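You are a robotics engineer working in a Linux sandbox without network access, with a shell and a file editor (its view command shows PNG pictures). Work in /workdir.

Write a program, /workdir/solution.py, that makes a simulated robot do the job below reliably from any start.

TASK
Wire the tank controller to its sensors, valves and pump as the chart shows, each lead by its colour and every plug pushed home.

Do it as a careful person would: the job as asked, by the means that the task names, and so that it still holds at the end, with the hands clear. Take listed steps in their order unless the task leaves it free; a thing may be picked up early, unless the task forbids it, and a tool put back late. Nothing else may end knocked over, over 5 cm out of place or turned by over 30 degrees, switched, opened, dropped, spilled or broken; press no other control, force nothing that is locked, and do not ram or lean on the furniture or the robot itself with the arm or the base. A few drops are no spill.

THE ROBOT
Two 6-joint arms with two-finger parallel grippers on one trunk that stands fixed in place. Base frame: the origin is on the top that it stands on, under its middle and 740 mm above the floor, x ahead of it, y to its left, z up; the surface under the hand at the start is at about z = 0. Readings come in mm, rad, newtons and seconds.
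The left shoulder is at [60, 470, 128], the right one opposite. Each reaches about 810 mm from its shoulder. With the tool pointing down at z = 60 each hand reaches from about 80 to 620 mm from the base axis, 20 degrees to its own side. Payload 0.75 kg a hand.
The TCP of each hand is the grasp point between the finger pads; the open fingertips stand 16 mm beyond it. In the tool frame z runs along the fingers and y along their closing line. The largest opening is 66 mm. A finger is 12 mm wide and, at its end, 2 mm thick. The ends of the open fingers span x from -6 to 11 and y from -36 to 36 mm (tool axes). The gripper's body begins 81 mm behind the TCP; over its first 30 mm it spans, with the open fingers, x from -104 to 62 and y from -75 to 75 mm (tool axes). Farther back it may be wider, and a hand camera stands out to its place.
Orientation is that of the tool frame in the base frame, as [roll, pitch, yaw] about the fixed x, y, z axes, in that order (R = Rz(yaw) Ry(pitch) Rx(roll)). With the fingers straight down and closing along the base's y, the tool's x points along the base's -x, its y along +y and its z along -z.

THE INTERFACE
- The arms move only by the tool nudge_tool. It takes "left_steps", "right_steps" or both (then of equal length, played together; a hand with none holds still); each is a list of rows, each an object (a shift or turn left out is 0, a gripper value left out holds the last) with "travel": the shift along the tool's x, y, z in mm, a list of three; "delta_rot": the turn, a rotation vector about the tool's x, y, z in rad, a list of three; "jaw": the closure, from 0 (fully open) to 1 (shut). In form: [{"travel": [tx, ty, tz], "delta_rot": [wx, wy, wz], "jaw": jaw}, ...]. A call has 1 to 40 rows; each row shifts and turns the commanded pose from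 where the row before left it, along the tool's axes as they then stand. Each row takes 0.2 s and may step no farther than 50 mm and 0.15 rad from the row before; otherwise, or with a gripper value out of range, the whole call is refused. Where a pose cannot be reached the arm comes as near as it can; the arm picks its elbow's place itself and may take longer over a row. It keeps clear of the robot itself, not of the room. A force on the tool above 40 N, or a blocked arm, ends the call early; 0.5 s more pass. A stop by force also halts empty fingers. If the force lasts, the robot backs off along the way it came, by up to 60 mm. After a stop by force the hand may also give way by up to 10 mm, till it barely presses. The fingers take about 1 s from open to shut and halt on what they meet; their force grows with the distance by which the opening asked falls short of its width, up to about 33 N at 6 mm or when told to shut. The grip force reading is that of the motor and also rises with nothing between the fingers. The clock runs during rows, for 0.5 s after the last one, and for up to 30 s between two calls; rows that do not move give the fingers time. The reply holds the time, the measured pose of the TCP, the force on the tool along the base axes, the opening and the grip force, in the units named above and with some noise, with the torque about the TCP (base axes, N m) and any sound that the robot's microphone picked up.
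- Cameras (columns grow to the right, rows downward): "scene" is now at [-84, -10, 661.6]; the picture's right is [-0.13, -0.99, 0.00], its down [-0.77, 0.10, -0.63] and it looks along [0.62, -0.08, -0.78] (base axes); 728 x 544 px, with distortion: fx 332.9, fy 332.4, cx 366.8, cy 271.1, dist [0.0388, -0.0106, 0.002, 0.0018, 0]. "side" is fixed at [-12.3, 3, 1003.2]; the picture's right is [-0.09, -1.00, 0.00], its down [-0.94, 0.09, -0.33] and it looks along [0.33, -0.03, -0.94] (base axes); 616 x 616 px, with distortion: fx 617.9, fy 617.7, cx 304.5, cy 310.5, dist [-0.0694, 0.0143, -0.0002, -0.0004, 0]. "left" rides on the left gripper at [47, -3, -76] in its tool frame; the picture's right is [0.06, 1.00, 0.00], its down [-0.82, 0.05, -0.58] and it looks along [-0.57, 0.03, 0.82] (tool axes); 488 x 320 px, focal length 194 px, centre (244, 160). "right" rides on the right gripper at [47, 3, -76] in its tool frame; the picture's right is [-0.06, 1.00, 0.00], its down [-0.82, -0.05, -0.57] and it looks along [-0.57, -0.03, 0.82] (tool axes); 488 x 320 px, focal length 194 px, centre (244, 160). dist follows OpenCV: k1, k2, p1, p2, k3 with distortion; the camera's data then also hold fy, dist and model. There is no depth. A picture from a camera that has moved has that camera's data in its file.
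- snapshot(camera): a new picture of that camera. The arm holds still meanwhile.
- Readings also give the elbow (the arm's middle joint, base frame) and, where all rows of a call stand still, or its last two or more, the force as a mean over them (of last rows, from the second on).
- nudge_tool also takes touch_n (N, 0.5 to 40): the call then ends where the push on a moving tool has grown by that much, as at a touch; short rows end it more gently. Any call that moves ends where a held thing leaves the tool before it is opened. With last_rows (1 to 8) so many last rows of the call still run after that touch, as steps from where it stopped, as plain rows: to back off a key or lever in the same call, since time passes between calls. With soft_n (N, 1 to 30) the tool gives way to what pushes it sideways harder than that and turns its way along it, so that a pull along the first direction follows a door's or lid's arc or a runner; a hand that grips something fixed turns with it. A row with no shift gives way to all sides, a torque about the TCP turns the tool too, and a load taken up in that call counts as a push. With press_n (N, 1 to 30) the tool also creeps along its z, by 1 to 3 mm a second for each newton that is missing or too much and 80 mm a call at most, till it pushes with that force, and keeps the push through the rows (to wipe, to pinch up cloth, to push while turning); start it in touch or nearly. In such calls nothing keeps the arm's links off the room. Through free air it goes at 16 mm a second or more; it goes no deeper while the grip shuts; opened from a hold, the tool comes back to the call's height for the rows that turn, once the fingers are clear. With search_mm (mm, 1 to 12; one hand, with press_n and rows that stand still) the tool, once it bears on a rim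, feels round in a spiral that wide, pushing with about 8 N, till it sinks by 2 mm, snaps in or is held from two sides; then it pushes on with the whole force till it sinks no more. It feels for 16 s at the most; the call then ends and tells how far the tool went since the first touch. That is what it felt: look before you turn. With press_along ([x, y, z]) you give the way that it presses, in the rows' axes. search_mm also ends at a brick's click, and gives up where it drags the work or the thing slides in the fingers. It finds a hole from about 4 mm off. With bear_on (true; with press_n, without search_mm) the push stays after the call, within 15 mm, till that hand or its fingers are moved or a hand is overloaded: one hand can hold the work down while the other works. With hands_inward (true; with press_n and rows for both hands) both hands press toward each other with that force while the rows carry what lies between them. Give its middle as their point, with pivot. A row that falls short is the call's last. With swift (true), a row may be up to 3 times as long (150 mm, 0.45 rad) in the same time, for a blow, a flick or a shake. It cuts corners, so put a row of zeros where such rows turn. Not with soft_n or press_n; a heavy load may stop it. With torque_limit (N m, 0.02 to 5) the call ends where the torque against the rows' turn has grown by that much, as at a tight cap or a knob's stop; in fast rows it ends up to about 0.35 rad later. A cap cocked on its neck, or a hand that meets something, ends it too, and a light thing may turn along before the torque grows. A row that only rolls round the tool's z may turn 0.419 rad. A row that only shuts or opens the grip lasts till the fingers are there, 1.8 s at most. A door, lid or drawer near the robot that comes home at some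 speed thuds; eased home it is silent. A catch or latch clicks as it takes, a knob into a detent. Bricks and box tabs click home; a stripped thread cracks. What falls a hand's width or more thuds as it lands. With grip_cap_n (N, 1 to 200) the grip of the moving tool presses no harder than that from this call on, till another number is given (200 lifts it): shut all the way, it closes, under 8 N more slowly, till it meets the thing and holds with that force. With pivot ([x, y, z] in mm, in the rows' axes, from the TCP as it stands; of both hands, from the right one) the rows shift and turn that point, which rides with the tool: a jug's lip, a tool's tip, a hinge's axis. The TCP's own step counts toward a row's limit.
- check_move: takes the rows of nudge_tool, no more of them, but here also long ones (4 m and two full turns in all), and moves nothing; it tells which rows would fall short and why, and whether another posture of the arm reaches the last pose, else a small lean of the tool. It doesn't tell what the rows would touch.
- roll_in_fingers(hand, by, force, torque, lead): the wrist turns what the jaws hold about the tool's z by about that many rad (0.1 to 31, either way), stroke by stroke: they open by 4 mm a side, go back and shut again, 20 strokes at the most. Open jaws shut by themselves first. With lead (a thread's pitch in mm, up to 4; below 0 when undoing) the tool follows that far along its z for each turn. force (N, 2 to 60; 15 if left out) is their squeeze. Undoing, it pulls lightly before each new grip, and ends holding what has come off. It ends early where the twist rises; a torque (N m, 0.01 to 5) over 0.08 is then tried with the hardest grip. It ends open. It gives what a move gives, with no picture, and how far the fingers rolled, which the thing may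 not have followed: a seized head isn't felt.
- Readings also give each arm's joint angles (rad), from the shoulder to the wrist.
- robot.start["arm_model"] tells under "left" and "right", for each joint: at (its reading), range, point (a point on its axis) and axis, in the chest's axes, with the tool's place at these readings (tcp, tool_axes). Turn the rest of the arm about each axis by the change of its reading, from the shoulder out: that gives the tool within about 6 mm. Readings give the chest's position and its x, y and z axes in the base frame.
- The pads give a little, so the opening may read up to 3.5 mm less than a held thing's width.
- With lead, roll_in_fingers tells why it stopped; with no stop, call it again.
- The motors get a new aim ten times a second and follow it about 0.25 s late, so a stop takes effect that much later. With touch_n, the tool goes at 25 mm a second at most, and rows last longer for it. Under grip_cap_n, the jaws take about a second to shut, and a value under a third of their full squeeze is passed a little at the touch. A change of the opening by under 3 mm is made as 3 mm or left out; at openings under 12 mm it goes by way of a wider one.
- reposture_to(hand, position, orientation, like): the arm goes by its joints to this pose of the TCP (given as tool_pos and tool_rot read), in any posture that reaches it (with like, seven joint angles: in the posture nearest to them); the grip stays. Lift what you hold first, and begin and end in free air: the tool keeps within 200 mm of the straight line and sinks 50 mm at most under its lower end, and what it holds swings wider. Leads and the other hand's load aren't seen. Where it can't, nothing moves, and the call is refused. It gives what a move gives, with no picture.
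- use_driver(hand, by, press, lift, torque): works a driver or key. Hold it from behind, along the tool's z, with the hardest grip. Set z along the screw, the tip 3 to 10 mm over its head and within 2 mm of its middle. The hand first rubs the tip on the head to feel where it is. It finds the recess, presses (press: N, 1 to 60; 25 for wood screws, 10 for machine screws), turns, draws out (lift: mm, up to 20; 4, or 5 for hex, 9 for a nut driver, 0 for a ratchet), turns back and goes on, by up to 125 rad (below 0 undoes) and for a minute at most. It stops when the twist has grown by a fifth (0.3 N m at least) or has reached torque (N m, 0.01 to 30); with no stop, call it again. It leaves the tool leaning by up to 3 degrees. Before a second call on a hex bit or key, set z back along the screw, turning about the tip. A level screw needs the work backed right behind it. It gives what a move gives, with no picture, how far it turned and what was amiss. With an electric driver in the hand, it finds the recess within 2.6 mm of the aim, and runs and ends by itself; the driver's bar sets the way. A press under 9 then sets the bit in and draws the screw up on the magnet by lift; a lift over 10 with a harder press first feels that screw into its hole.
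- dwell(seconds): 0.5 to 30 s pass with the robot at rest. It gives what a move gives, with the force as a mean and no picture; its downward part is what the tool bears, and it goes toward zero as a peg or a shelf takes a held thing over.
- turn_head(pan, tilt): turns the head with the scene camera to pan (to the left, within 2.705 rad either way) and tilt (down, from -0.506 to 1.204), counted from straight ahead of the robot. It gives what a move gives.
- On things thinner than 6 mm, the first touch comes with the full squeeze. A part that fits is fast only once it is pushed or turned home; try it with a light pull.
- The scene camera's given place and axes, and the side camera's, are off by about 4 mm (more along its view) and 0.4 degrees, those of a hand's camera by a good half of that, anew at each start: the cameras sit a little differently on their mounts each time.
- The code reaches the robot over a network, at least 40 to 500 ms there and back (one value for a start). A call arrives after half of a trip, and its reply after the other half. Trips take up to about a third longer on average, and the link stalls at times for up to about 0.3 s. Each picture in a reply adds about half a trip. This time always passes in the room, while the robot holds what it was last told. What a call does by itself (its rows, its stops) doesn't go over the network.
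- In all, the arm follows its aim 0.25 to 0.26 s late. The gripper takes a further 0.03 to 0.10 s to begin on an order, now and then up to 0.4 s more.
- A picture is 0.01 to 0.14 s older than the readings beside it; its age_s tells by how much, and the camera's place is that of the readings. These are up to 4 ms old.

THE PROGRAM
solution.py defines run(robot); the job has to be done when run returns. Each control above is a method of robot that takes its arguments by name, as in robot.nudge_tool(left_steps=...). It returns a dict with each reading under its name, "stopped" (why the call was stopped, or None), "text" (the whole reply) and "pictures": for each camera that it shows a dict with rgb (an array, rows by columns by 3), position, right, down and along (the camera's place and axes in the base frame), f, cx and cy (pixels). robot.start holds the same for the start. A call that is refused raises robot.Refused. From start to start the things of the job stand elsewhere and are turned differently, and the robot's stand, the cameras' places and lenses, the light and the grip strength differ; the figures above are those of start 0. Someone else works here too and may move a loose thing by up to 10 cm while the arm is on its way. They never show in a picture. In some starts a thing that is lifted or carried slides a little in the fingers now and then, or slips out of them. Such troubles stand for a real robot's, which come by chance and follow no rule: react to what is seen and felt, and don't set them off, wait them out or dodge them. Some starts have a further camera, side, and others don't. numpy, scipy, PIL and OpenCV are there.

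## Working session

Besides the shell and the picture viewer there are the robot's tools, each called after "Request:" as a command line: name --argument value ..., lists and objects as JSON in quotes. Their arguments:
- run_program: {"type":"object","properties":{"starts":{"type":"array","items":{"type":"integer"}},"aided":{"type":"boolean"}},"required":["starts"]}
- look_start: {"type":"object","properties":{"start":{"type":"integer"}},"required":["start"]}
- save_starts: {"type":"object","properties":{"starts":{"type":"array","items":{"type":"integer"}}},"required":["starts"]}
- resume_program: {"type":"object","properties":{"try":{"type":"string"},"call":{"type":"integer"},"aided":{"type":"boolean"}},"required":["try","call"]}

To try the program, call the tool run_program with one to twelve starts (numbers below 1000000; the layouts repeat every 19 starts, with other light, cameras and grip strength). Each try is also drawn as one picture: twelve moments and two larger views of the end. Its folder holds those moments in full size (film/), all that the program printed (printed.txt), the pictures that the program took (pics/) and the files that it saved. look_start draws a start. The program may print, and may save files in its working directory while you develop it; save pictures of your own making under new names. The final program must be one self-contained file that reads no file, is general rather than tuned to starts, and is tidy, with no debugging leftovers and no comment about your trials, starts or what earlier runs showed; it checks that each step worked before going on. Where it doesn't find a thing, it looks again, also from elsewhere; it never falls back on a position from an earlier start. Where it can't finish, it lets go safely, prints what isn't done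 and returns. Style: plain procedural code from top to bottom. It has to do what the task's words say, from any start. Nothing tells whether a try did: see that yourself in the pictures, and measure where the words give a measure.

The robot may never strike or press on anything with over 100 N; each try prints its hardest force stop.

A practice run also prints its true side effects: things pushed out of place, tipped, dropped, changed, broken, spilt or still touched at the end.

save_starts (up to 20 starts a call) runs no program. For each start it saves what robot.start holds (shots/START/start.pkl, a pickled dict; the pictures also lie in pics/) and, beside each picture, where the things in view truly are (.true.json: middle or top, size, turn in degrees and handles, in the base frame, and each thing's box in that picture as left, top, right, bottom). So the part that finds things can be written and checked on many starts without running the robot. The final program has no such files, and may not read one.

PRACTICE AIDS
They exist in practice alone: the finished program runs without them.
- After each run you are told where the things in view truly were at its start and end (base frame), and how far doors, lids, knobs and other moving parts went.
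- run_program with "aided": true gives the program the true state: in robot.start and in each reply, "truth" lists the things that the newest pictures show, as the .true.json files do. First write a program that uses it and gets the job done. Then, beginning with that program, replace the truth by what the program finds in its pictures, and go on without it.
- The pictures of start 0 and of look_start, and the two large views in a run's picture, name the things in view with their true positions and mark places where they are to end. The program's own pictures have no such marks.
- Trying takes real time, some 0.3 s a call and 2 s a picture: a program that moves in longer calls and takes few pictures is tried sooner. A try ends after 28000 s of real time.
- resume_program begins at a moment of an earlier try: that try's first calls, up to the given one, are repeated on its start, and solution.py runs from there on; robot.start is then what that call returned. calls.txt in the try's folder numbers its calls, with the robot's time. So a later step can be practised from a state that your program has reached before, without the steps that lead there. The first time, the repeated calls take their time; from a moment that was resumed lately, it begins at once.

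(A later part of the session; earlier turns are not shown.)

```bash
cd /workdir; cat src/d_motion.py src/e_survey.py
```

```text
# ---------------------------------------------------------------- keeping clear of the equipment

def grid(xs, ys, zs, step=16):
    """Points that fill a box."""
    return np.array(list(product(*(np.linspace(a, b, int((b - a) / step) + 2) for a, b in (xs, ys, zs)))))


HAND_BODY = np.concatenate([grid((-27, 27), (-76, 76), (-111, -69)), grid((-116, -30), (-45, 45), (-140, -88)),
                            grid((30, 62), (-25, 25), (-100, -68))])


def hand_points(opening):
    """Points on the hand in the tool frame."""
    parts = [HAND_BODY]
    for side in (1, -1):
        tip, middle, root = finger_corners(opening, side).reshape(3, 4, 3)
        parts += [tip + share * (middle - tip) for share in np.linspace(0, 1, 7)] + [root]
    return np.concatenate(parts)


def equipment_boxes(arm):
    """Two corners each of the controller, the chart, the devices, their tall parts and the places of seated plugs."""
    boxes = [[(0, -125, 0), (90, 125, CONTROLLER_HEIGHT)], [(150, -300, 0), (320, 300, 400)]]
    for y in arm.fit[DEVICES]:
        boxes += [[(0, y - 33, 0), (44, y + 33, DEVICE_HEIGHT)], [(40, y - 30, 0), (115, y + 30, 135)]]
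    for y in socket_places(arm.fit)[sorted(arm.seated)]:
        boxes += [[(-42, y - 8, SOCKET_HEIGHT - 8), (0, y + 8, SOCKET_HEIGHT + 8)]]
    return np.array(boxes)


def clearance(arm, poses, points):
    """For each pose, the least distance of these points of the tool frame from the equipment."""
    boxes = equipment_boxes(arm)
    gaps = []
    for position, axes in poses:
        places = (position + points @ axes.T)[:, None]
        gaps.append(np.linalg.norm(places - np.clip(places, boxes[:, 0], boxes[:, 1]), axis=2).min())
    return np.array(gaps)


# ---------------------------------------------------------------- moving the arms
# A joint rests short of its command by its sag and its friction; commands are set ahead by as much.

FRICTION, FRICTION_PER_SAG = 2.6e-3, 0.56
SAG_PER_MM = np.array([0, 4.0, 2.9, 14, 7, 0]) * 1e-5
STIFFNESS = np.array([75, 250, 250, 70, 135, 9]) * 1e3
WIDEST = 66.0


def sag_of(arm, joints):
    _, axes, jacobian = forward(arm, joints)
    return SAG_PER_MM * (jacobian[2] + np.cross(jacobian[3:].T, -150 * axes[:, 2])[:, 2])


def lead_of(arm, joints, way):
    """How far the command must be ahead of joints that last moved this way."""
    sag = sag_of(arm, joints)
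    return sag + way * (FRICTION + FRICTION_PER_SAG * np.abs(sag)) + np.where(way > 0, *arm.drag)


def send(job, arm, commands, opening=None, rest=0):
    """Command a series of joint angles, and listen for a plug's snap."""
    rows = []
    for joints in commands:
        (start, axes), goal = arm.command, forward(arm, joints)[:2]
        spin = turn_vector(axes.T @ goal[1])
        count = int(max(np.linalg.norm(goal[0] - start) / 49, np.linalg.norm(spin) / 0.148)) + 1
        for _ in range(count):
            rows.append({"travel": (axes.T @ (goal[0] - start) / count).tolist(), "delta_rot": (spin / count).tolist()})
            axes = axes @ turn(spin / count)
        arm.command = goal
    rows = (rows or [{}]) + [{}] * rest
    if opening is not None:
        rows[0] = {**rows[0], "jaw": 1 - opening / WIDEST}
    arm.parked = False
    for first in range(0, len(rows), 40):
        reply = job.robot.nudge_tool(**{arm.name + "_steps": rows[first:first + 40]})
        note_readings(arm, reply)
        arm.snapped |= any(line.startswith("heard") and "snap" in line for line in reply["text"].splitlines())
        arm.stopped = reply["stopped"]
        if arm.stopped:
            log('STOPPED', arm.stopped)  #DBG
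            arm.command = forward(arm, arm.joints + sag_of(arm, arm.joints))[:2]
            break


def follow(job, arm, path, opening=None, rest=0, free=True):
    """Move the joints along a path; in free air, learn from where they come to rest."""
    commands, last, moved = [], arm.joints, np.zeros(6, bool)
    for joints in path:
        moving = np.abs(joints - last) > 8e-4
        arm.way = np.where(moving, np.sign(joints - last), arm.way)
        last, moved = np.where(moving, joints, last), moved | moving
        commands.append(joints + lead_of(arm, joints, arm.way))
    before = arm.joints  #DBG
    send(job, arm, commands, opening, rest)
    record('move', arm=arm.name, before=before, path=path, commands=commands, way=arm.way, drag=arm.drag.copy(), joints=arm.joints, free=free, rest=rest)  #DBG
    if free and arm.stopped:
        raise Trouble("the " + arm.name + " arm met something")
    if free:
        arm.drag += 0.5 * np.clip(path[-1] - arm.joints, -0.004, 0.004) * moved * np.array([arm.way > 0, arm.way < 0])
        arm.drag = np.clip(arm.drag, -0.015, 0.015)


def unwound(arm, pose):
    """Heading, lean and roll of a pose, with the heading within half a turn of the arm's bearing."""
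    angles = tool_angles(pose[1])
    around = bearing(arm, to_base(arm.fit[BENCH], pose)) - arm.fit[BENCH][2]
    return np.r_[around + wrap(angles[0] - around), angles[1:]]


def line(arm, start, goal, step=28.0):
    """Poses from start to goal, easing off at both ends."""
    first, last = unwound(arm, start), unwound(arm, goal)
    count = int(max(np.linalg.norm(goal[0] - start[0]) / step, np.abs(last - first).max() / 0.1) + 1.5)
    shares = (1 - np.cos(np.pi * np.arange(1, count + 1) / count)) / 2
    return [(start[0] + share * (goal[0] - start[0]), tool_axes(*(first + share * (last - first)))) for share in shares]


def route(arm, stops, step=28.0):
    """Poses on straight lines from the tool's pose through these stops."""
    return [pose for start, goal in zip([true_pose(arm)] + stops, stops) for pose in line(arm, start, goal, step)]


def trace(arm, poses):
    """The joint path through these poses, or None."""
    path = [arm.joints]
    for pose in poses:
        path.append(posture(arm, pose, path[-1], bend=0.2, tilt=0.05))
        if path[-1] is None or np.abs(path[-1] - path[-2]).max() > 0.6:
            return None
    return path[1:]


def move(job, arm, goal, step=28.0, **how):
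    """Go straight to a pose."""
    path = trace(arm, route(arm, [goal], step))
    if path is None:
        raise Trouble("the " + arm.name + " arm cannot get there")
    follow(job, arm, path, **how)


def raised(pose, height):
    return shifted(pose, Z * max(height - pose[0][2], 0))


def travel(job, arm, goal, opening=None, height=95.0, rest=0):
    """Go to a pose over the leads and clear of the equipment."""
    start = true_pose(arm)
    points = hand_points(max(arm.opening, opening or 0))
    if arm.holding:
        points = np.r_[points, [pin_end(arm.holding)]]
    needed = min(14, clearance(arm, [start, goal], points).min() - 1)
    for extra, back in ((0, 0), (0, 50), (40, 0), (40, 50), (90, 0), (90, 90)):
        ends = [raised(pose, height + extra) for pose in (start, goal)]
        away = [shifted(pose, -X * np.clip(pose[0][0] + 50 + back, 0, back)) for pose in ends]
        stops = [start]
        for stop in (ends[0], away[0], away[1], ends[1], goal):
            if np.linalg.norm(stop[0] - stops[-1][0]) > 3 or stop is goal:
                stops.append(stop)
        poses = route(arm, stops[1:])
        path = trace(arm, poses) if clearance(arm, poses, points).min() >= needed else None
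        if path is not None:
            follow(job, arm, path, opening, rest)
            return
    raise Trouble("the " + arm.name + " arm finds no clear way")


def settle(job, arm, goal, point, tolerance):
    """Correct the tool until a point of its frame is within tolerance (along x, y, z) of where goal has it."""
    for attempt in range(6):
        position, axes = true_pose(arm)
        error = position + axes @ point - goal[0] - goal[1] @ point
        log('  settle', error.round(1))  #DBG
        if attempt > 1 and np.linalg.norm(error) > 7:
            raise Trouble("something holds the " + arm.name + " hand back")
        if np.linalg.norm(error / tolerance) < 1 + 0.15 * attempt:
            break
        move(job, arm, goal)


def park(job, arm):
    """Take the arm out of the head camera's view; the last step also makes its commanded pose known exactly."""
    if arm.parked:
        return
    home = (arm.points[0] * [1, 1, 0] + [200, 0, 280], FINGERS_DOWN)
    if arm.command is not None:
        try:
            travel(job, arm, to_bench(arm.fit[BENCH], shifted(home, -15 * Z)), WIDEST, height=130)
        except Trouble:
            log('PARK TROUBLE')  #DBG
            move(job, arm, raised(shifted(true_pose(arm), -25 * X), 170), free=False)
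    note_readings(arm, job.robot.reposture_to(hand=arm.name, position=home[0].tolist(), orientation=[np.pi, 0, np.pi]))
    arm.command, arm.parked = home, True
    arm.drag = np.clip(arm.drag, -0.004, 0.004)


def hand_picture(job, arm):
    camera = make_camera(job.robot.snapshot(camera=arm.name)["pictures"][arm.name])
    axes = camera.axes @ arm.mount[1].T
    camera.joints = inverse(arm, (camera.position - axes @ arm.mount[0], axes), arm.joints)[0]
    camera.opening = arm.opening
    return camera


def look_down(job, arm, centre):
    """A picture of the hand camera at its true place, and its colour images judged by the mat around centre."""
    picture = hand_picture(job, arm)
    camera = on_hand(arm, picture)
    return camera, colour_images(camera, free_of_fingers(arm, picture, 1), centre, 70)


def head_picture(job, pan=0.0, tilt=0.95):
    """A picture of the whole bench, with both arms out of the way."""
    for arm in job.arms:
        park(job, arm)
    if job.head != (pan, tilt):
        job.robot.turn_head(pan=pan, tilt=tilt)
        job.head = (pan, tilt)
    camera = make_camera(job.robot.snapshot(camera="scene")["pictures"]["scene"])
    return placed(camera, *to_bench(job.bench, (camera.position, camera.axes)))


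# ---------------------------------------------------------------- surveying the bench and reading the chart

HEAD_VIEWS = ((0.0, 0.95), (0.15, 0.8), (-0.15, 0.85), (0.0, 1.1))


def find_bench(job):
    """Set up the bench frame from a picture of the head camera."""
    for view in HEAD_VIEWS:
        camera = head_picture(job, *view)
        place = find_controller(camera)
        if place is not None:
            devices = find_devices(placed(camera, *to_bench(place, (camera.position, camera.axes))))
            if devices is not None:
                job.bench = place
                for arm in job.arms:
                    arm.fit[BENCH], arm.fit[DEVICES] = place, devices
                    arm.first_fit = arm.fit.copy()
                log('bench', place, np.array(devices))  #DBG
                return
    raise Trouble("the controller and its five devices were not found")


def view_pose(arm, target, distance, heading, lean, bias):
    """A pose near the wanted one from which the hand camera sees target, bias off the tool's z; or None."""
    points = hand_points(WIDEST)
    for less, aside, roll in sorted(product((0, 0.12, 0.24, -0.12), (0, 40, 80, 120), (0, 0.2)),
                                    key=lambda c: 3 * abs(c[0]) + c[1] / 100 + c[2]):
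        axes = tool_axes(heading, lean - less, -arm.side * roll)
        sight = distance * np.array([-np.sin(bias), 0, np.cos(bias)])
        pose = (target + arm.side * aside * Y - axes @ (arm.mount[0] + sight), axes)
        if pose[0][2] > 70 and clearance(arm, [pose], points)[0] > 25 and posture(arm, pose) is not None:
            return pose
    return None


def look_at(job, arm, y, distance, heading, lean, bias):
    """Add a view of the equipment at y to the arm's calibration; gives the picture if that worked."""
    pose = view_pose(arm, np.array([0, y, 50.0]), distance, heading, lean, bias)
    if pose is None:
        log('no view pose', arm.name, y, distance, heading, lean)  #DBG
        return None
    try:
        travel(job, arm, pose, WIDEST, rest=1)
    except Trouble:
        return None
    camera = hand_picture(job, arm)
    record('view', arm=arm.name, camera=camera)  #DBG
    return camera if add_view(arm, camera) else None


def ink(grey):
    """Writing without the shading of its ground."""
    grey = np.log(grey.astype(np.float32) + 10)
    return cv2.GaussianBlur(grey, (0, 0), 0.8) - cv2.GaussianBlur(grey, (0, 0), sigmaX=7, sigmaY=0.8)


def name_picture(arm, camera, socket):
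    """The name on a device's front, cut out tightly; None if a finger hides it."""
    corner = np.array([0, socket_places(arm.fit)[socket] + 29.5, NAME_HEIGHT + 5])
    grey, free = (rectify(on_hand(arm, camera), image, corner, -0.4 * Y, -0.4 * Z, (148, 26))
                  for image in (camera.rgb.mean(2), free_of_fingers(arm, camera, 1)))
    return ink(grey) if free.min() > 0.9 else None


def survey(job, arm):
    """Calibrate the arm on the controller, and take the names of the devices on its side."""
    side = arm.side
    for y, distance, heading, lean, bias in ((20, 210, 0, 0.6, 0.15), (20, 190, -0.6, 0.5, 0.3), (50, 190, 0.45, 0.5, 0.3),
                                             (46, 170, 0, 0.2, 0.6), (92, 150, 0, 0.4, 0.35)):
        look_at(job, arm, side * y, distance, side * heading, lean, bias)
    sockets = [socket for socket in range(PORTS, 2 * PORTS) if socket_places(arm.fit)[socket] * side > 0]
    for socket in sockets[::-side]:
        for distance, heading, lean in ((165, 0, 0.45), (180, 0.3, 0.4), (190, -0.3, 0.3)):
            camera = look_at(job, arm, socket_places(arm.fit)[socket], distance, heading, lean, 0.22)
            job.names[socket] = None if camera is None else name_picture(arm, camera, socket)
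            if job.names[socket] is not None:
                break
        else:
            raise Trouble("a device's name could not be read")
    if len(arm.views) < 4:
        raise Trouble("the " + arm.name + " hand's camera did not find the equipment")
    log('fit', arm.name, np.degrees(arm.fit[:6]), arm.fit[6:9], arm.fit[12:])  #DBG
    record('fit', arm=arm.name, fit=arm.fit.copy())  #DBG


def chart_rows(camera):
    """For each port from the top, the hue of its bar and a picture of its device's name; or None."""
    slope = turn(0.45 * Y) @ Z
    chart = rectify(camera, camera.rgb, np.array([130, 400, 0]) + 460 * slope, -Y, -slope, (800, 440))
    teal = (tealness(chart) - np.median(tealness(chart)) > 0.4).astype(np.uint8)
    cv2.drawContours(teal, cv2.findContours(teal, cv2.RETR_EXTERNAL, cv2.CHAIN_APPROX_SIMPLE)[0], -1, 1, -1)
    teal = cv2.morphologyEx(cv2.morphologyEx(teal, cv2.MORPH_CLOSE, np.ones((1, 21))), cv2.MORPH_OPEN, np.ones((21, 1)))
    boxes = cv2.connectedComponentsWithStats(teal)[2]
    cells = sorted(((y + h / 2, x + w / 2) for x, y, w, h, _ in boxes if 65 < w < 130 and 25 < h < 55))
    if len(cells) != PORTS:
        return None
    pitch = (cells[-1][0] - cells[0][0]) / (PORTS - 1)
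    rows = []
    for y, x in cells:
        def part(left, right, top, bottom):
            return chart[int(y + top * pitch):int(y + bottom * pitch), int(x + left * pitch):int(x + right * pitch)]
        name = part(4.3, 7.9, -0.5, 0.5)
        tint = np.log((np.median(part(1.5, 4, 0.12, 0.24), (0, 1)) + 8) / (np.median(name, (0, 1)) + 8))
        rows.append((tint - tint.mean(), ink(cv2.resize(name.mean(2), None, fx=60 / pitch, fy=60 / pitch))))
    return rows


def resemblance(name, written):
    """How well a device's name matches the one written in a row of the chart."""
    return max(cv2.matchTemplate(written, cv2.resize(name, None, fx=scale, fy=scale * stretch), cv2.TM_CCOEFF_NORMED).max()
               for scale in np.arange(0.92, 1.2, 0.015) for stretch in (0.9, 1.0, 1.1))


def read_chart(job):
    """The colour, port and device of every lead."""
    for view in HEAD_VIEWS:
        rows = chart_rows(head_picture(job, *view))
        if rows is None:
            continue
        tints = np.array(list(TINTS.values()))
        colours = linear_sum_assignment([np.linalg.norm(tints - tint, axis=1) for tint, _ in rows])[1]
        scores = np.array([[resemblance(job.names[PORTS + k], written) for k in range(PORTS)] for _, written in rows])
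        devices = linear_sum_assignment(scores, maximize=True)[1]
        log('chart', colours, devices, '\n', scores)  #DBG
        if (scores.argmax(1) == devices).sum() >= PORTS - 1:
            return [Record(colour=list(TINTS)[colour], port=port, device=PORTS + int(device))
                    for port, (colour, device) in enumerate(zip(colours, devices))]
    raise Trouble("the chart could not be read")
```

```bash
cd /workdir; cat src/f_pick.py
```

```text
# ---------------------------------------------------------------- picking up a plug

PAD_MIDDLE, FINGER_END = 2.5, 16.0
LEAN = 0.26
HELD_WIDTH = 13.6
USUAL_HOLD = Record(centre=np.array([PAD_MIDDLE, 0, 10.0]), axis=tool_axes(0, LEAN).T @ X)

# Ways to take a plug, with what speaks against each: lean, roll, place along the plug, opening,
# height of the fingertips over the mat, and half a turn of the hand.
GRASPS = [Record(lean=lean, roll=roll, along=along, opening=opening, floor=floor, flip=flip, cost=sum(costs))
          for (lean, roll, along, opening, floor, flip), costs in (
              zip(*choice) for choice in product(
                  ((LEAN, 0), (0.17, 1), (0.4, 1.5), (0.0, 6)), ((0, 0), (0.15, 1), (-0.15, 1), (0.3, 3), (-0.3, 3)),
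                  ((0, 0), (-4, 0.7), (3, 1.5), (13, 8), (-16, 9)), ((28, 0), (21, 0.8)), ((0, 0), (3.5, 2)),
                  ((0, 0), (np.pi, 10))))]


def backed_off(pose, distance):
    return shifted(pose, -distance * pose[1][:, 2])


def grasp_pose(plug, grasp):
    """The tool's pose for a grasp, or None if the pads would not reach down to the plug's axis."""
    axes = tool_axes(heading_of(plug) + grasp.flip, grasp.lean, grasp.roll)
    tips = np.concatenate([finger_corners(grasp.opening, side)[:4] for side in (1, -1)]) - [PAD_MIDDLE, 0, FINGER_END]
    overlap = min((plug.centre[2] - grasp.floor + (tips @ axes[2]).min()) / -axes[2, 2], 7)
    if overlap < 1.5:
        return None
    return plug.centre + grasp.along * plug.axis - axes @ [PAD_MIDDLE, 0, FINGER_END - overlap], axes


def crowding(plug, grasp, clutter):
    """How much of other leads lies where the fingers come down and close."""
    if clutter is None:
        return 0
    across = np.linspace(BARREL_RADIUS + 2, grasp.opening / 2 + 4, 5)
    spots = np.array([(grasp.along + u, side * v, 0) for u in (-8, -4, 0, 4, 8) for v in across for side in (1, -1)])
    covered = clutter(spots @ turn(Z * heading_of(plug)).T + plug.centre * [1, 1, 0] + 2.5 * Z).reshape(-1, 2)
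    sides = np.minimum(covered.mean(0) * 6, 1)
    return sides.sum() * (2 if grasp.floor else 5) + 12 * sides.min()


def plan_grasp(arm, plug, clutter=None, tried=()):
    """The best grasp that the arm can make, or None."""
    crowd = {}
    for grasp in GRASPS:
        key = grasp.along, grasp.opening, grasp.floor
        crowd[key] = crowd[key] if key in crowd else crowding(plug, grasp, clutter) + 4 * tried.count(key)
    reachable = {}
    for cost, grasp in sorted(((g.cost + crowd[g.along, g.opening, g.floor], g) for g in GRASPS), key=lambda c: c[0]):
        pose, key = grasp_pose(plug, grasp), (grasp.lean, grasp.roll, grasp.flip)
        if pose is None:
            continue
        poses = [backed_off(pose, distance) for distance in (0, 15, 35, 90)]
        if key not in reachable:
            reachable[key] = posture(arm, poses[0]) is not None and posture(arm, poses[-1]) is not None
        if reachable[key] and clearance(arm, poses, hand_points(grasp.opening)).min() > 3.5:
            return Record(**{**vars(grasp), "cost": cost, "pose": pose})
    return None


def clutter_around(camera, images, plug):
    """A function that tells for points whether the picture shows anything of a lead there but this plug."""
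    leads = np.max(list(images.values()), 0) * beside_plug(camera, plug)
    return lambda points: (sample(leads, project(camera, points)) > 0.45) * (points[:, 0] < -2)


def look_at_plug(job, arm, colour, plug, reach):
    """The plug near its expected place as the hand camera sees it, and the clutter around it."""
    camera, images = look_down(job, arm, plug.centre)
    found = find_plugs(camera, images[colour], plug.centre[:2] - reach, plug.centre[:2] + reach, plug.centre[2])
    found = [other for other in found if other.score > 0.45]
    record('plug', arm=arm.name, camera=camera, fit=arm.fit.copy(), colour=colour, expected=plug, found=found)  #DBG
    if not found:
        raise Trouble("the " + colour + " plug is not where it was")
    guesses = [plug, min(found, key=lambda other: np.linalg.norm(other.centre - plug.centre) - 100 * other.score)]
    shifts, turns = np.mgrid[-6:6.1:0.5, -6:6.1:0.5, 0:1].reshape(3, -1).T, np.radians(np.arange(-12, 13, 2))[:, None] * Z
    plug = guesses[1]
    rough = plug  #DBG
    sharp = max((search_plug(camera, guess, shifts, turns) for guess in guesses
                 if np.linalg.norm(guess.centre - plug.centre) < 16), key=lambda other: other.score)
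    sharp = fit_plug(camera, sharp, np.array([3, 3, 0.7, 0.02, 0.02, 0.2]))
    if sharp.score > 0.6:
        sight = camera.position - sharp.centre
        plug = changed(sharp, np.r_[sight / sight[2] * max(BARREL_RADIUS - sharp.centre[2], 0), 0, 0, 0])
    log('  seen', colour, plug.centre, round(np.degrees(heading_of(plug)), 1), 'rough %.2f fit %.2f' % (rough.score, sharp.score), 'tilt %.1f' % np.degrees(plug.axis[2]), plug.centre - rough.centre)  #DBG
    cover = cover_of(camera, images, plug, colour)
    if cover:
        raise HemmedIn("the " + cover + " lead lies over the " + colour + " plug", cover)
    return plug, clutter_around(camera, images, plug)


def plug_in_hand(arm, picture):
    """Where the plug sits between the fingers, in the tool frame, or None if that isn't clear."""
    camera = in_tool(arm, picture)
    for around, along, up, pitch in ((arm.holding, 3, 2, 6), (USUAL_HOLD, 12, 6, 26)):
        shifts = np.mgrid[-along:along + 0.1:0.5, -0.7:0.8:0.7, -up:up + 0.1:1].reshape(3, -1).T
        hold = search_plug(camera, around, shifts, np.radians(np.arange(-pitch, pitch + 1, 2))[:, None] * Y)
        s = hold.score  #DBG
        hold = fit_plug(camera, hold, np.array([4, 1, 4, 0.01, 0.1, 0.01]))
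        log('  in hand', hold.centre, 'lean %.1f yaw %.1f score %.2f %.2f' % (np.degrees(np.arcsin(hold.axis[2])), np.degrees(hold.axis[1]), s, hold.score), 'tip', pin_end(hold))  #DBG
        if hold.score > 0.7:
            return hold
    return None


def held_plug(arm):
    """The plug in the fingers, in the bench frame."""
    position, axes = true_pose(arm)
    return Record(centre=position + axes @ arm.holding.centre, axis=axes @ arm.holding.axis)


def close_on(job, arm, pose, opening, plug):
    """Come down along the fingers to a pose and shut them on the plug there."""
    above = backed_off(pose, 18)
    travel(job, arm, above, opening, 0)
    settle(job, arm, above, FINGER_END * Z, [1.5, 1.5, 3])
    move(job, arm, pose, step=6, free=False)
    position, axes = true_pose(arm)
    log('  down', (position - pose[0]).round(1))  #DBG
    send(job, arm, [], 0, rest=1)
    arm.holding = Record(centre=axes.T @ (plug.centre - position) * [1, 0, 1], axis=unit(axes.T @ plug.axis * [1, 0, 1]))


def let_go(job, arm, opening=26.0):
    """Open the fingers where they are and draw them back."""
    send(job, arm, [], opening, rest=1)
    arm.holding = None
    move(job, arm, backed_off(true_pose(arm), 45))


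def pick_up(job, arm, colour, plug, tried):
    """Look at the plug from above, close in, take it and lift it; tells whether it sits well in the fingers."""
    clutter = None
    for distance, reach in ((90, 110), (35, 25), (0, 0)):
        grasp = plan_grasp(arm, plug, clutter, tried)
        if grasp is None:
            raise HemmedIn("the fingers cannot get at the " + colour + " plug")
        log('  grasp', {k: round(float(v), 2) for k, v in vars(grasp).items() if k != 'pose'})  #DBG
        if distance:
            travel(job, arm, backed_off(grasp.pose, distance), WIDEST if distance > 50 else grasp.opening,
                   0 if clutter else 95)
            plug, clutter = look_at_plug(job, arm, colour, plug, reach)
    tried.append((grasp.along, grasp.opening, grasp.floor))
    close_on(job, arm, backed_off(grasp.pose, 0 if grasp.floor else -1), grasp.opening, plug)
    move(job, arm, backed_off(grasp.pose, 40))
    log('  holding', arm.opening, arm.holding.centre, round(np.degrees(np.arcsin(arm.holding.axis[2])), 1))  #DBG
    if arm.opening < 4:
        raise Trouble("the " + colour + " plug was missed")
    if grasp.flip or abs(grasp.along) > 6 or abs(arm.opening - HELD_WIDTH) > 1.2:
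        return False
    camera, images = look_down(job, arm, plug.centre)
    record('lifted', arm=arm.name, camera=camera, fit=arm.fit.copy(), colour=colour, holding=arm.holding)  #DBG
    arm.holding = plug_in_hand(arm, camera) or arm.holding
    cover = cover_of(camera, images, held_plug(arm), colour)
    if cover:
        move(job, arm, backed_off(grasp.pose, 2), step=12, free=False)
        let_go(job, arm)
        raise HemmedIn("the " + cover + " lead came up with the " + colour + " plug", cover)
    return True


def lay_down_pose(arm, spot, heading):
    """The tool's pose that lays the held plug on the mat."""
    hold = arm.holding
    flip = np.pi * (hold.axis[0] > 0)
    axes = tool_axes(heading + flip, np.clip(np.arctan(-hold.axis[2] / hold.axis[0]), -0.1, 0.45))
    position = np.r_[spot, BARREL_RADIUS + 0.5] - axes @ hold.centre
    return raised((position, axes), FINGER_END + 2)


def lay_down(job, arm, spots):
    """Lay the held plug on the first of these spots that the arm can get to."""
    for spot, heading in spots:
        pose = lay_down_pose(arm, spot, heading)
        poses = [pose, backed_off(pose, 45)]
        if all(posture(arm, each) is not None for each in poses) and clearance(arm, poses, hand_points(26)).min() > 6:
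            log('  lay down', spot, heading)  #DBG
            travel(job, arm, poses[1], height=70)
            move(job, arm, pose, step=12, free=False)
            let_go(job, arm)
            return
    raise Trouble("there is no room to lay the plug down")


# ---------------------------------------------------------------- freeing a plug that is hemmed in

CABLE_OPENING = 22.0
LEAD_REACH = 390.0


def cable_pose(arm, stretch, shift):
    """The tool's pose with its fingertips on the mat around a cable, such that it can also go by shift; or None."""
    for lean, flip in product((0.1, 0.25), (0, np.pi)):
        axes = tool_axes(heading_of(stretch) + flip, lean)
        pose = (stretch.centre * [1, 1, 0] - axes @ [PAD_MIDDLE, 0, FINGER_END - 1], axes)
        poses = [backed_off(shifted(pose, share * shift), distance) for share in (0, 0.5, 1) for distance in (0, 60)]
        if (all(posture(arm, each) is not None for each in poses)
                and clearance(arm, poses, hand_points(CABLE_OPENING)).min() > 8):
            return pose
    return None


def shifts_of(lengths):
    return np.array([length * turn(Z * a) @ X for length in lengths for a in np.arange(16) * np.pi / 8])


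def pulls(stretches, end, room, anchors):
    """Ways to draw the end of a cable to where there is room: cost, stretch to take and shift."""
    shifts = shifts_of((60, 90, 130, 180))
    for stretch in stretches:
        trail = np.linalg.norm((stretch.centre - end)[:2])
        targets = stretch.centre + shifts
        ways = unit((targets - end) * [1, 1, 0])
        ends = targets - trail * ways
        gaps = np.min([room(ends + along * ways) for along in (-25, 0, 20)], 0)
        costs = trail / 8 + np.linalg.norm(shifts, axis=1) / 10 - np.minimum(gaps, 32) - 20 * stretch.score
        good = (((ends - end) * ways).sum(1) > 45) & (ends[:, 0] < -55) & (np.abs(targets[:, 0] + 175) < 115)
        for anchor in anchors:
            slack = max(LEAD_REACH - trail, np.linalg.norm(stretch.centre - anchor))
            good &= np.linalg.norm(targets - anchor, axis=1) < slack
        yield from ((cost, stretch, shift) for cost, shift in zip(costs[good], shifts[good]) if trail > 35)


def shoves(stretches, plug, anchors):
    """Ways to move a cable sideways off a plug without tugging at its seated ends: cost, stretch to take and shift."""
    shifts = shifts_of((35, 50, 70))
    for stretch in stretches:
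        trail = np.linalg.norm((stretch.centre - plug.centre)[:2])
        targets = stretch.centre + shifts
        gaps = np.abs(np.cross(stretch.axis, shifts)[:, 2]) * (1 - trail / 160) - BARREL_RADIUS
        costs = trail / 8 + np.linalg.norm(shifts, axis=1) / 10 - np.minimum(gaps, 32) - 20 * stretch.score + 5
        over_own_cable = unit(plug.centre - stretch.centre) @ plug.axis > 0.93
        costs += 22 * over_own_cable
        good = (gaps > 10) & (np.linalg.norm(targets - plug.centre, axis=1) > max(trail, 50) - 10) & (targets[:, 0] < -25)
        for anchor in anchors:
            good &= np.linalg.norm(targets - anchor, axis=1) < 1.1 * np.linalg.norm(stretch.centre - anchor) + 6
        yield from ((cost, stretch, shift) for cost, shift in zip(costs[good], shifts[good]) if trail > 35)


def pull_cable(job, arm, colour, stretch, shift):
    """Take a cable where the hand camera sees it, and move it along the mat."""
    travel(job, arm, backed_off(cable_pose(arm, stretch, shift), 55), WIDEST)
    camera, images = look_down(job, arm, stretch.centre)
    found = find_stretches(camera, images, colour, stretch.centre - 30, stretch.centre + 30)
    record('cable', arm=arm.name, camera=camera, fit=arm.fit.copy(), colour=colour, expected=stretch, found=found)  #DBG
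    found.sort(key=lambda other: np.linalg.norm(other.centre - stretch.centre) - 40 * other.score)
    pose = cable_pose(arm, found[0], shift) if found else None
    if pose is None:
        raise Trouble("the " + colour + " cable cannot be taken")
    close_on(job, arm, pose, CABLE_OPENING, found[0])
    log('  PULL', found[0].centre, shift, arm.opening)  #DBG
    try:
        move(job, arm, shifted(pose, 10 * Z))
        move(job, arm, shifted(pose, shift + 6 * Z), step=16)
    finally:
        let_go(job, arm, CABLE_OPENING)
```

```bash
cd /workdir; cat src/g_insert.py src/h_job.py
```

```text
# ---------------------------------------------------------------- pushing a plug home

HOME_DEPTH = 8.3


def socket_place(arm, socket):
    return np.array([0, socket_places(arm.fit)[socket], SOCKET_HEIGHT])


def pin_pose(hold, place, roll, depth):
    """The tool's pose with the held plug square to the socket at this place, and its pin so far past the face."""
    axes = tool_axes(0, np.arctan2(hold.axis[2], -hold.axis[0]), roll)
    axes = turn(np.cross(axes @ hold.axis, X)) @ axes
    return place + depth * X - axes @ pin_end(hold), axes


def plan_insertion(arm, hold, socket):
    """The roll about the plug's axis with which the arm can push it home, or None."""
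    place = socket_place(arm, socket)
    toward = np.sign(place[1] + arm.fit[BENCH][1] - arm.points[0, 1])
    if hold.axis[0] > -0.8:
        return None
    for roll, bend in ((0, 0.9), (0.15, 0.9), (0.3, 0.8), (0.42, 0.6)):
        home = pin_pose(hold, place, toward * roll, HOME_DEPTH)
        if (all(posture(arm, shifted(home, -back * X), bend=bend) is not None for back in (0, 60))
                and clearance(arm, [home], hand_points(22))[0] > 1.5):
            return toward * roll
    return None


def socket_in_view(arm, picture, socket, plug):
    """Where the arm has to aim for the socket, going by a picture taken close to it with this plug in the way."""
    camera = on_hand(arm, picture)
    mask = free_of_fingers(arm, picture, 2) * beside_plug(camera, plug)
    match = match_edges(camera, mask, arm.fit, [socket], 6, np.array([1.2] * 3 + [0.004] * 3))
    place = socket_place(arm, socket)
    seen = camera.position + turn(-match.change[3:]) @ (place - camera.position - match.change[:3])
    log('  socket', (seen - place).round(1), len(match.pixels), round(match.share, 2))  #DBG
    return seen if match.share > 0.6 and len(match.pixels) > 15 else place


def pin_depth(arm, place):
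    return (pin_end(held_plug(arm)) - place)[0]


def press(job, arm, start, end, forces):
    """Push along x with these forces in turn, while the joints go from start to end.

    The joints are soft, so each is commanded ahead by its share of the load over its stiffness.
    """
    give = forward(arm, start)[2][:3].T @ (turn(Z * arm.fit[BENCH][2]) @ X) / STIFFNESS
    lead = lead_of(arm, start, arm.way)
    send(job, arm, [start + min(force / 20, 1) * (end - start) + lead + force * give for force in forces])


def push_home(job, arm, place, roll):
    """Push lightly; if the pin goes in, push ever harder until the plug snaps, and once more to seat it fully.

    Tells whether the pin went in.
    """
    def rep(tag):  #DBG
        log('   ', tag, pin_end(held_plug(arm)) - place, 'F', arm.force, 'w', arm.opening, 'SNAP' * arm.snapped)  #DBG
    start, end = arm.joints, trace(arm, [pin_pose(arm.holding, place, roll, HOME_DEPTH)])
    if end is None:
        raise Trouble("the " + arm.name + " arm cannot push the plug home")
    rep('entry')  #DBG
    press(job, arm, start, end[0], [4, 8, 10])
    rep('10N')  #DBG
    entered = arm.snapped or pin_depth(arm, place) > 1.4
    for force in (18, 24, 29, 34) if entered else ():
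        pulse = [0.6 * force, 0.8 * force, force, force, force, 0.6 * force, 8]
        press(job, arm, start, end[0], pulse)
        rep('push %d' % force)  #DBG
        if arm.snapped:
            press(job, arm, start, end[0], pulse)
            rep('push %d' % force)  #DBG
        if arm.snapped or pin_depth(arm, place) > HOME_DEPTH + 2:
            break
    send(job, arm, [arm.joints + lead_of(arm, arm.joints, 0 * arm.way)])
    return entered


def insert(job, arm, colour, socket):
    """Carry the held plug to the socket, push it home and let go."""
    place, roll = socket_place(arm, socket), plan_insertion(arm, arm.holding, socket)
    travel(job, arm, shifted(pin_pose(arm.holding, place, roll, -26), 28 * Z), height=75)
    arm.snapped = jammed = False
    for attempt in range(5):
        move(job, arm, pin_pose(arm.holding, place, roll, -32 if attempt % 2 else -24), step=10)
        if arm.opening < 4:
            raise Trouble("the " + colour + " plug slipped out")
        picture = hand_picture(job, arm)
        record('hold', arm=arm.name, camera=picture, fit=arm.fit.copy(), colour=colour, socket=socket, holding=arm.holding)  #DBG
        hold = plug_in_hand(arm, picture)
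        if hold is None and attempt == 0:
            continue
        arm.holding = hold or arm.holding
        place, roll = socket_in_view(arm, picture, socket, held_plug(arm)), plan_insertion(arm, arm.holding, socket)
        if roll is None:
            raise Trouble("the " + colour + " plug has shifted in the fingers")
        if jammed:
            # A cable may hang before the socket: come down close to the face to push it out of the way.
            for depth, rise in ((-40, 0), (-40, 28), (-5, 28), (-5, -9)):
                move(job, arm, shifted(pin_pose(arm.holding, place, roll, depth), rise * Z), step=10)
        move(job, arm, pin_pose(arm.holding, place, roll, -9), step=6)
        before = pin_pose(arm.holding, place, roll, -3.5)
        move(job, arm, before, step=3)
        settle(job, arm, before, pin_end(arm.holding), [2, 0.7, 0.8])
        move(job, arm, pin_pose(arm.holding, place, roll, 1.5), step=2.5, free=False)
        jammed = push_home(job, arm, place, roll)
        record('home' if arm.snapped else 'miss', arm=arm.name, camera=hand_picture(job, arm), fit=arm.fit.copy(), colour=colour, socket=socket, holding=arm.holding, place=place)  #DBG
        if arm.snapped:
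            job.seated[socket] = colour
            let_go(job, arm, 22)
            return
        log('  MISS')  #DBG
    raise Trouble("the " + colour + " plug does not go into its socket")


def look_at_socket(job, arm, colour, socket):
    """The socket's place and how far its plug stands out beyond home, or None if the plug isn't there."""
    place, roll = socket_place(arm, socket), plan_insertion(arm, USUAL_HOLD, socket)
    found = None
    for distance, back in ((50, 0), (60, 25)):
        above = backed_off(pin_pose(USUAL_HOLD, place, roll, HOME_DEPTH - back), distance)
        travel(job, arm, above, 50, height=0 if true_pose(arm)[0][2] < 130 else 130, rest=1)
        camera, images = look_down(job, arm, place - 70 * X)
        plug = Record(centre=place + (HOME_DEPTH - PIN_END) * X, axis=X)
        seen = socket_in_view(arm, camera, socket, plug)
        plug.centre += seen - place
        record('check', arm=arm.name, camera=camera, fit=arm.fit.copy(), colour=colour, socket=socket, plug=plug)  #DBG
        if colour_shares(camera, images, plug)[colour] < 0.2:
            continue
        fitted = search_plug(camera, plug, np.mgrid[-8:2.1:0.5, -1:1.1:0.5, 0:1].reshape(3, -1).T, [0 * Z])
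        fitted = fit_plug(camera, fitted, np.array([3, 0.7, 0.1, 0.01, 0.02, 0.02]))
        log('  check', colour, socket, fitted.centre - plug.centre, round(fitted.score, 2), round(colour_shares(camera, images, plug)[colour], 2))  #DBG
        if fitted.score > 0.55:
            return seen, (plug.centre - fitted.centre)[0]
        found = seen, 0.0
    return found


def push_again(job, arm, socket, place, out):
    """Take hold of a plug that stands out of its socket and push it home."""
    roll = plan_insertion(arm, USUAL_HOLD, socket)
    plug = Record(centre=place + (HOME_DEPTH - PIN_END - out) * X, axis=X)
    close_on(job, arm, pin_pose(USUAL_HOLD, place, roll, HOME_DEPTH - out), 24, plug)
    arm.snapped = False
    try:
        push_home(job, arm, place, roll)
    finally:
        let_go(job, arm, 22)


# ---------------------------------------------------------------- the job

MAT_LOW, MAT_HIGH = np.array([-420, -720]), np.array([0, 720])


def look_over(job, view=HEAD_VIEWS[0]):
    """A picture of the head camera with a colour image for every lead."""
    camera = head_picture(job, *view)
    camera.images = colour_images(camera, np.ones(camera.rgb.shape[:2], np.float32), -150 * X, 250)
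    record('scene', camera=placed(camera, camera.position, camera.axes), seated=dict(job.seated), bench=job.bench)  #DBG
    return camera


def seated_ends(job, colour):
    """Where the barrels of a lead's seated plugs are."""
    return [socket_place(job.arms[0], socket) - COLLAR_END * X for socket in job.seated if job.seated[socket] == colour]


def loose_plugs(job, scene, colour):
    """The plugs of a lead that lie on the mat."""
    seated = [project(scene, end) for end in seated_ends(job, colour)]
    plugs = [plug for plug in find_plugs(scene, scene.images[colour], MAT_LOW, MAT_HIGH, BARREL_RADIUS)
             if plug.score > 0.5 and all(np.linalg.norm(project(scene, plug.centre) - pixel) > 8 for pixel in seated)]
    return plugs[:2 - len(seated)]


def free_room(scene, colour):
    """A function that gives for points on the mat the distance to the nearest lead of another colour."""
    others = rectify(scene, other_leads(scene.images, colour), np.r_[MAT_LOW, CABLE_RADIUS], 2 * X, 2 * Y,
                     (MAT_HIGH - MAT_LOW) // 2)
    room = 2 * distance_transform_edt(others < 0.35)
    return lambda points: nearest(room, (points[..., :2] - MAT_LOW) / 2)


def free_spots(job, scene, colour, plug, takers):
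    """Places and headings near a plug to lay it down where one of these arms can take it, the best first."""
    room, anchors = free_room(scene, colour), seated_ends(job, colour)
    spots = [np.array(spot, float) for spot in product(range(-280, -79, 20), range(-600, 601, 20))]
    spots = [spot for spot in spots if all(np.linalg.norm(spot - anchor[:2]) < LEAD_REACH for anchor in anchors)]
    spots.sort(key=lambda spot: np.linalg.norm(spot - plug.centre[:2]) / 8 - min(room(spot), 40))
    for spot, heading in product(spots, heading_of(plug) + np.array([0, 0.6, -0.6, 1.2, -1.2])):
        pose = grasp_pose(Record(centre=np.r_[spot, BARREL_RADIUS], axis=turn(Z * heading) @ X), GRASPS[0])
        if any(posture(arm, backed_off(pose, 90), bend=0.9) is not None for arm in takers):
            yield spot, heading


def arms_for(job, socket):
    """The arms that can push a plug into a socket, the nearest first."""
    y = socket_place(job.arms[0], socket)[1] + job.bench[1]
    arms = [arm for arm in job.arms if plan_insertion(arm, USUAL_HOLD, socket) is not None]
    return sorted(arms, key=lambda arm: abs(y - arm.points[0, 1]))


def choose_arm(job, plug, socket):
    """The arm that takes the plug best, preferring one that also reaches the socket."""
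    choices = []
    for arm in job.arms:
        grasp, roll = plan_grasp(arm, plug), plan_insertion(arm, USUAL_HOLD, socket)
        if grasp is not None:
            away = abs(socket_place(arm, socket)[1] + job.bench[1] - arm.points[0, 1])
            choices.append((grasp.cost + (30 if roll is None else 10 * abs(roll)) + away / 100, arm))
    if not choices:
        raise HemmedIn("neither hand can get at the plug")
    return min(choices, key=lambda choice: choice[0])[1]


def put_away(job):
    """Lay down whatever a hand may hold, close to where it is."""
    for arm in job.arms:
        if arm.holding and arm.opening > 4:
            plug = held_plug(arm)
            spots = [(np.array([min(plug.centre[0], -80) - back, plug.centre[1] + arm.side * aside]), heading_of(plug))
                     for aside in (0, 50, -50, 100) for back in (0, 40, 80)]
            try:
                lay_down(job, arm, spots)
            except Trouble:
                log('  DROP')  #DBG
                send(job, arm, [], 26, rest=1)
        arm.holding = None


def free_plug(job, scene, colour, plug, cover, taken):
    """Bring this plug, or else the lead's end that is out of sight, into the open.

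    Either its own cable is pulled or the one that covers it, and not again at a place already taken.
    """
    def stretches_of(name):
        return find_stretches(scene, scene.images, name, MAT_LOW, MAT_HIGH - [40, 0])[::3]

    own, anchors = stretches_of(colour), seated_ends(job, colour)
    if plug is None and not own:
        raise Trouble("the " + colour + " lead is not to be seen")
    end = plug or max(own, key=lambda stretch: np.linalg.norm(stretch.centre - (anchors + [own[0].centre])[0]))
    options = [(colour, *option) for option in pulls(own, end.centre, free_room(scene, colour), anchors)]
    if cover:
        options += [(cover, *option) for option in shoves(stretches_of(cover), end, seated_ends(job, cover))]
    options.sort(key=lambda option: option[1] + 25 * sum(np.linalg.norm(option[2].centre - place) < 35 for place in taken))
    for name, _, stretch, shift in options[:1500:3]:
        for arm in sorted(job.arms, key=lambda arm: -arm.side * (stretch.centre[1] + job.bench[1])):
            if cable_pose(arm, stretch, shift) is not None:
                log('  FREE', name, arm.name, stretch.centre, shift, round(_, 1))  #DBG
                taken.append(stretch.centre)
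                pull_cable(job, arm, name, stretch, shift)
                return
    raise Trouble("the " + colour + " plug cannot be freed")


def find_loose_plug(job, colour, socket):
    """A picture of the bench, and the loose plug of this colour that lies most toward the socket or None."""
    for view in HEAD_VIEWS:
        scene = look_over(job, view)
        plugs = loose_plugs(job, scene, colour)
        log('connect', colour, socket, [(plug.centre.round(), round(np.degrees(heading_of(plug))), round(plug.score, 2)) for plug in plugs])  #DBG
        if plugs:
            break
    side = np.sign(socket_place(job.arms[0], socket)[1])
    return scene, max(plugs, key=lambda plug: side * plug.centre[1], default=None)


def connect(job, colour, socket):
    """Put a loose plug of this colour into the socket."""
    tried, taken, hindrance = [], [], None
    for attempt in range(9):
        scene, plug = find_loose_plug(job, colour, socket)
        try:
            if plug is None or hindrance:
                cover, hindrance = getattr(hindrance, "cover", None), None
                free_plug(job, scene, colour, plug, cover, taken)
                continue
            arm = choose_arm(job, plug, socket)
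            if pick_up(job, arm, colour, plug, tried) and plan_insertion(arm, arm.holding, socket) is not None:
                insert(job, arm, colour, socket)
            else:
                lay_down(job, arm, free_spots(job, scene, colour, plug, arms_for(job, socket)))
        except Trouble as trouble:
            log('TROUBLE', trouble)  #DBG
            hindrance = trouble if isinstance(trouble, HemmedIn) or attempt % 3 == 2 else None
            put_away(job)
        if socket in job.seated:
            return


def check_plugs(job):
    """Look at every seated plug and push it again if it stands out; gives the sockets that are in order."""
    good = set()
    for arm in job.arms:
        sockets = [socket for socket in job.seated if (arms_for(job, socket) + job.arms)[0] is arm]
        for socket in sorted(sockets, key=lambda socket: arm.side * socket_place(arm, socket)[1]):
            log('connect', 'check', socket)  #DBG
            for pushes_left in (2, 1, 0):
                try:
                    found = look_at_socket(job, arm, job.seated[socket], socket)
                    if found is None:
                        del job.seated[socket]
                        break
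                    if found[1] < 1.2:
                        good.add(socket)
                        break
                    if pushes_left:
                        push_again(job, arm, socket, *found)
                except Trouble:
                    log('TROUBLE in check')  #DBG
                    park(job, arm)
        park(job, arm)
    return good


def wire_up(job, wires):
    """Connect the leads, those nearest to the equipment first; gives the sockets that are in order."""
    for _ in range(3):
        waiting = [wire for wire in wires if wire.device not in job.seated or wire.port not in job.seated]
        while waiting:
            scene = look_over(job)
            wire = max(waiting, key=lambda wire: max((plug.centre[0] for plug in loose_plugs(job, scene, wire.colour)),
                                                     default=0))
            waiting.remove(wire)
            for socket in (wire.device, wire.port):
                if socket not in job.seated:
                    connect(job, wire.colour, socket)
        good = check_plugs(job)
        if len(job.seated) == 2 * len(wires):
            break
    return good


def run(robot):
    seated = {}
    job = Record(robot=robot, arms=[make_arm(robot.start, name, seated) for name in ("left", "right")],
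                 bench=np.zeros(3), head=None, names={}, seated=seated)
    try:
        find_bench(job)
        for arm in job.arms:
            survey(job, arm)
            park(job, arm)
        wires = read_chart(job)
        good = wire_up(job, wires)
        look_over(job)  #DBG
    except (Trouble, robot.Refused) as trouble:
        print("Not done: the wiring was broken off, as", trouble)
        put_away(job)
        return
    for wire in wires:
        for socket, name in ((wire.port, "port %d" % (wire.port + 1)), (wire.device, "its device")):
            if socket not in good:
                print("Not done: the", wire.colour, "lead is not home in", name)
    if len(good) == 2 * len(wires):
        print("All leads are wired and pushed home.")
```

```bash
cd /workdir; cat lib.py; cat t19.py; cat summ.py; cat show2.py; cat show3.py; ls runs | tail -30
```

```text
import pickle,sys,glob,json,time,os
for f in sorted(glob.glob('/workdir/src/*.py')): exec(compile(open(f).read(),f,'exec'))
from dv import save,up,mont
np.set_printoptions(precision=2,suppress=True,linewidth=200)
VERB=[True]
def log(*a):
    if VERB[0]: print(*a)
def record(*a,**k): pass
def views(s):
    D=pickle.load(open(f'runs/011_start{s}/log.pkl','rb')); S=pickle.load(open(f'shots/{s}/start.pkl','rb'))
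    A={h:make_arm(S,h,{}) for h in('left','right')}; V=[]
    for l in D['log']:
        if l['kind']=='snap':
            c=make_camera(l['pic']); c.tag=l['tag']; c.hand=l['cam']; c.truth=l['truth']
            if l['cam']!='scene':
                a=A[l['cam']]; note_readings(a,l['r']); ax=c.axes@a.mount[1].T
                c.joints=inverse(a,(c.position-ax@a.mount[0],ax),a.joints)[0]; c.opening=a.opening
            V.append(c)
    return A,V,D
def gam(im,g=.7): return (255*(np.clip(im,0,255)/255)**g).astype(np.uint8)[...,::-1].copy()
def inb(b,c): return placed(c,*to_bench(b,(c.position,c.axes)))
def load(run):
    D=pickle.load(open(f'/workdir/runs/{run}/rec.pkl','rb')); A={h:make_arm(D['start'],h,{}) for h in('left','right')}
    return A,D['rec']
def crop(im,p,r=50,k=3):
    im=cv2.copyMakeBorder(im,r,r,r,r,cv2.BORDER_CONSTANT); x,y=np.round(p).astype(int); x=np.clip(x,0,im.shape[1]-2*r-1); y=np.clip(y,0,im.shape[0]-2*r-1)
    return up(im[y:y+2*r,x:x+2*r],k), (lambda q:((np.asarray(q)-[x-r,y-r]+.5)*k-.5))
def dots(im,P,col=(255,0,255)):
    for p in P: cv2.circle(im,tuple(np.round(p).astype(int)),1,col,-1)
def txt(im,t,y=12): cv2.putText(im,t,(2,y),0,.42,(0,255,255),1)
def topview(sc,y0=520,n=860,k=1.2,x0=60,m=300):
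    top=gam(rectify(sc,sc.rgb,np.array([x0,y0,2.5]),-k*Y,-k*X,(n,m))); return top,(lambda p:np.array([(y0-p[1])/k,(x0-p[0])/k]))
def recs(run): return pickle.load(open(f'/workdir/runs/{run}/rec.pkl','rb'))['rec']
exec(open('lib.py').read())
def edges_behind(arm,camera):
    tc=in_tool(arm,camera)
    zone=np.zeros(camera.rgb.shape[:2],np.float32)
    cv2.fillConvexPoly(zone,cv2.convexHull(project(tc,grid((4,28),(-12,12),(12,20))).astype(np.int32)),1)
    back=Record(centre=arm.holding.centre-20*arm.holding.axis,axis=arm.holding.axis)
    own=np.ones_like(zone); cv2.line(own,*[tuple(project(tc,arm.holding.centre-d*arm.holding.axis).astype(int)) for d in(10,45)],0,22)
    zone*=cv2.erode(free_of_fingers(arm,camera,1)*beside_plug(tc,arm.holding),np.ones((5,5)))*own
    im=cv2.GaussianBlur(np.log(camera.rgb+np.float32(8)),(0,0),1.4)
    g=np.dstack([cv2.Sobel(im,-1,1,0),cv2.Sobel(im,-1,0,1)])
    return g/np.sqrt((g*g).sum(2,keepdims=True)+0.25)*zone[...,None],zone
ims=[]; L=[]
for d in sorted(glob.glob('runs/018_start*')):
    run=d[5:]; A,R=load(run)
    for i,r in enumerate(R):
        if r['kind']=='lifted':
            c=r['camera']; a=A[r['arm']]; a.fit=r['fit']; a.holding=r['holding']
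            VERB[0]=False; a.holding=plug_in_hand(a,c) or a.holding
            g,zone=edges_behind(a,c); E=(g*g).sum()
            n=[q for q in R[i:] if q['kind']=='hold' and q['t']<r['t']+9]
            C=(g*edges_behind(a,n[0]['camera'])[0]).sum() if n else np.nan
            L.append((E,C))
            if E<25 and not C>8: continue
            p=project(in_tool(a,c),np.array([2.5,0,12.])); x,y=p.round().astype(int)
            im=gam(c.rgb); m=np.dstack([zone*70,(g*g).sum(2)*255,(g*g).sum(2)*255]); m2=gam(n[0]['camera'].rgb) if n else im*0
            im=np.hstack([up(i[y-65:y+35,x-40:x+40].astype(np.uint8),1.3) for i in(im,m,m2)]); txt(im,'%s %d E%d C%.0f'%(run[9:],r['t'],E,C)); ims.append(im)
mont(ims,6,'v/a.png'); print(len(ims)); L=np.array(L); print(np.sort(L[:,0]).round()); print(np.sort(L[:,1]).round()[-30:])
import sys,re,glob
for d in sorted(glob.glob('/workdir/runs/%s_start*'%sys.argv[1])):
    if len(sys.argv)>2 and d.split('start')[-1] not in sys.argv[2:]: continue
    print('==',d.split('/')[-1]); cur=''
    for l in open(d+'/log.txt'):
        w=l.split()
        if len(w)<2: continue
        if w[1]=='connect':
            if cur: print(cur)
            cur='%4d %s %s:'%(float(w[0]),w[2][:3],w[3]); ns=0
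        elif not cur:
            if w[1] in('TROUBLE','STOPPED','Traceback'): print(l.rstrip()[:150])
        elif w[1]=='holding': cur+=' w%s'%w[2]; ns=0
        elif w[1]=='settle': ns+=1
        elif w[1]=='in' : 
            m=re.search(r'lean (\S+) .*score (\S+) (\S+)',l); cur+=' h%d/%s'%(float(m[1]),m[3][1:])
        elif w[1] in('entry','10N','push'):
            m=re.search(r'\[(.*?)\]',l); v=[float(x) for x in m[1].split()]
            if w[1]=='entry': cur+=' s%d e(%.1f,%.1f)'%(ns,v[1],v[2]); ns=0
            else: cur+=' %s>%.1f'%(w[2] if w[1]=='push' else '10',v[0])
            if 'SNAP' in l: cur+='*'
        elif w[1] in('MISS','NO'): cur+=' '+w[1]
        elif w[1]=='lay': cur+=' LAY'
        elif w[1]=='TROUBLE': cur+=' TROUBLE('+' '.join(w[2:])+')'
        elif w[1]=='STOPPED': cur+=' STOP'+('b' if 'blocked' in l else 'f')
        elif w[1]=='TEXT' and 'snap' not in l: cur+=' '+' '.join(w[2:])[:60]
        elif w[1]=='Traceback': cur+=' TRACE'
        elif w[1].isupper() and w[1]!='TEXT': cur+=' '+' '.join(w[1:])[:50]
    print(cur)
exec(open('lib.py').read())
# show2.py cols RUN:t0:t1:kinds ...
ims=[]
for spec in sys.argv[2:]:
    run,t0,t1,kinds=spec.split(':'); kinds=kinds.split(',')
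    for r in recs(run):
        if r['kind'] in kinds and float(t0)<=r['t']<=float(t1) and 'camera' in r:
            c=r['camera']
            im=topview(c,440,488,1.8,200,320)[0] if r['kind']=='scene' else gam(c.rgb)
            txt(im,'%s %s %.0f %s %s'%(run.split('start')[1],r['kind'],r['t'],r.get('colour',''),r.get('socket',''))); ims.append(im)
mont(ims,int(sys.argv[1]),'v/a.png'); print(len(ims))
exec(open('lib.py').read())
# show3.py cols RUN:t,t,t:y0:x0   zoomed top views
ims=[]
for spec in sys.argv[2:]:
    run,ts,y0=spec.split(':'); R=recs(run)
    for t in map(float,ts.split(',')):
        r=min((r for r in R if r['kind']=='scene'),key=lambda r:abs(r['t']-t))
        im=topview(r['camera'],float(y0)+240,440,1.1,50,270)[0]; txt(im,'%s %.0f'%(run.split('start')[1],r['t'])); ims.append(im)
mont(ims,int(sys.argv[1]),'v/a.png')
010_start0
011_start10
011_start11
011_start12
011_start13
011_start16
011_start3
012_start11
013_start0
014_start13
015_start0
015_start14
015_start16
016_start0
016_start1
016_start14
016_start16
017_start16
018_start10
018_start11
018_start12
018_start13
018_start2
018_start3
018_start4
018_start5
018_start6
018_start7
018_start8
018_start9
```

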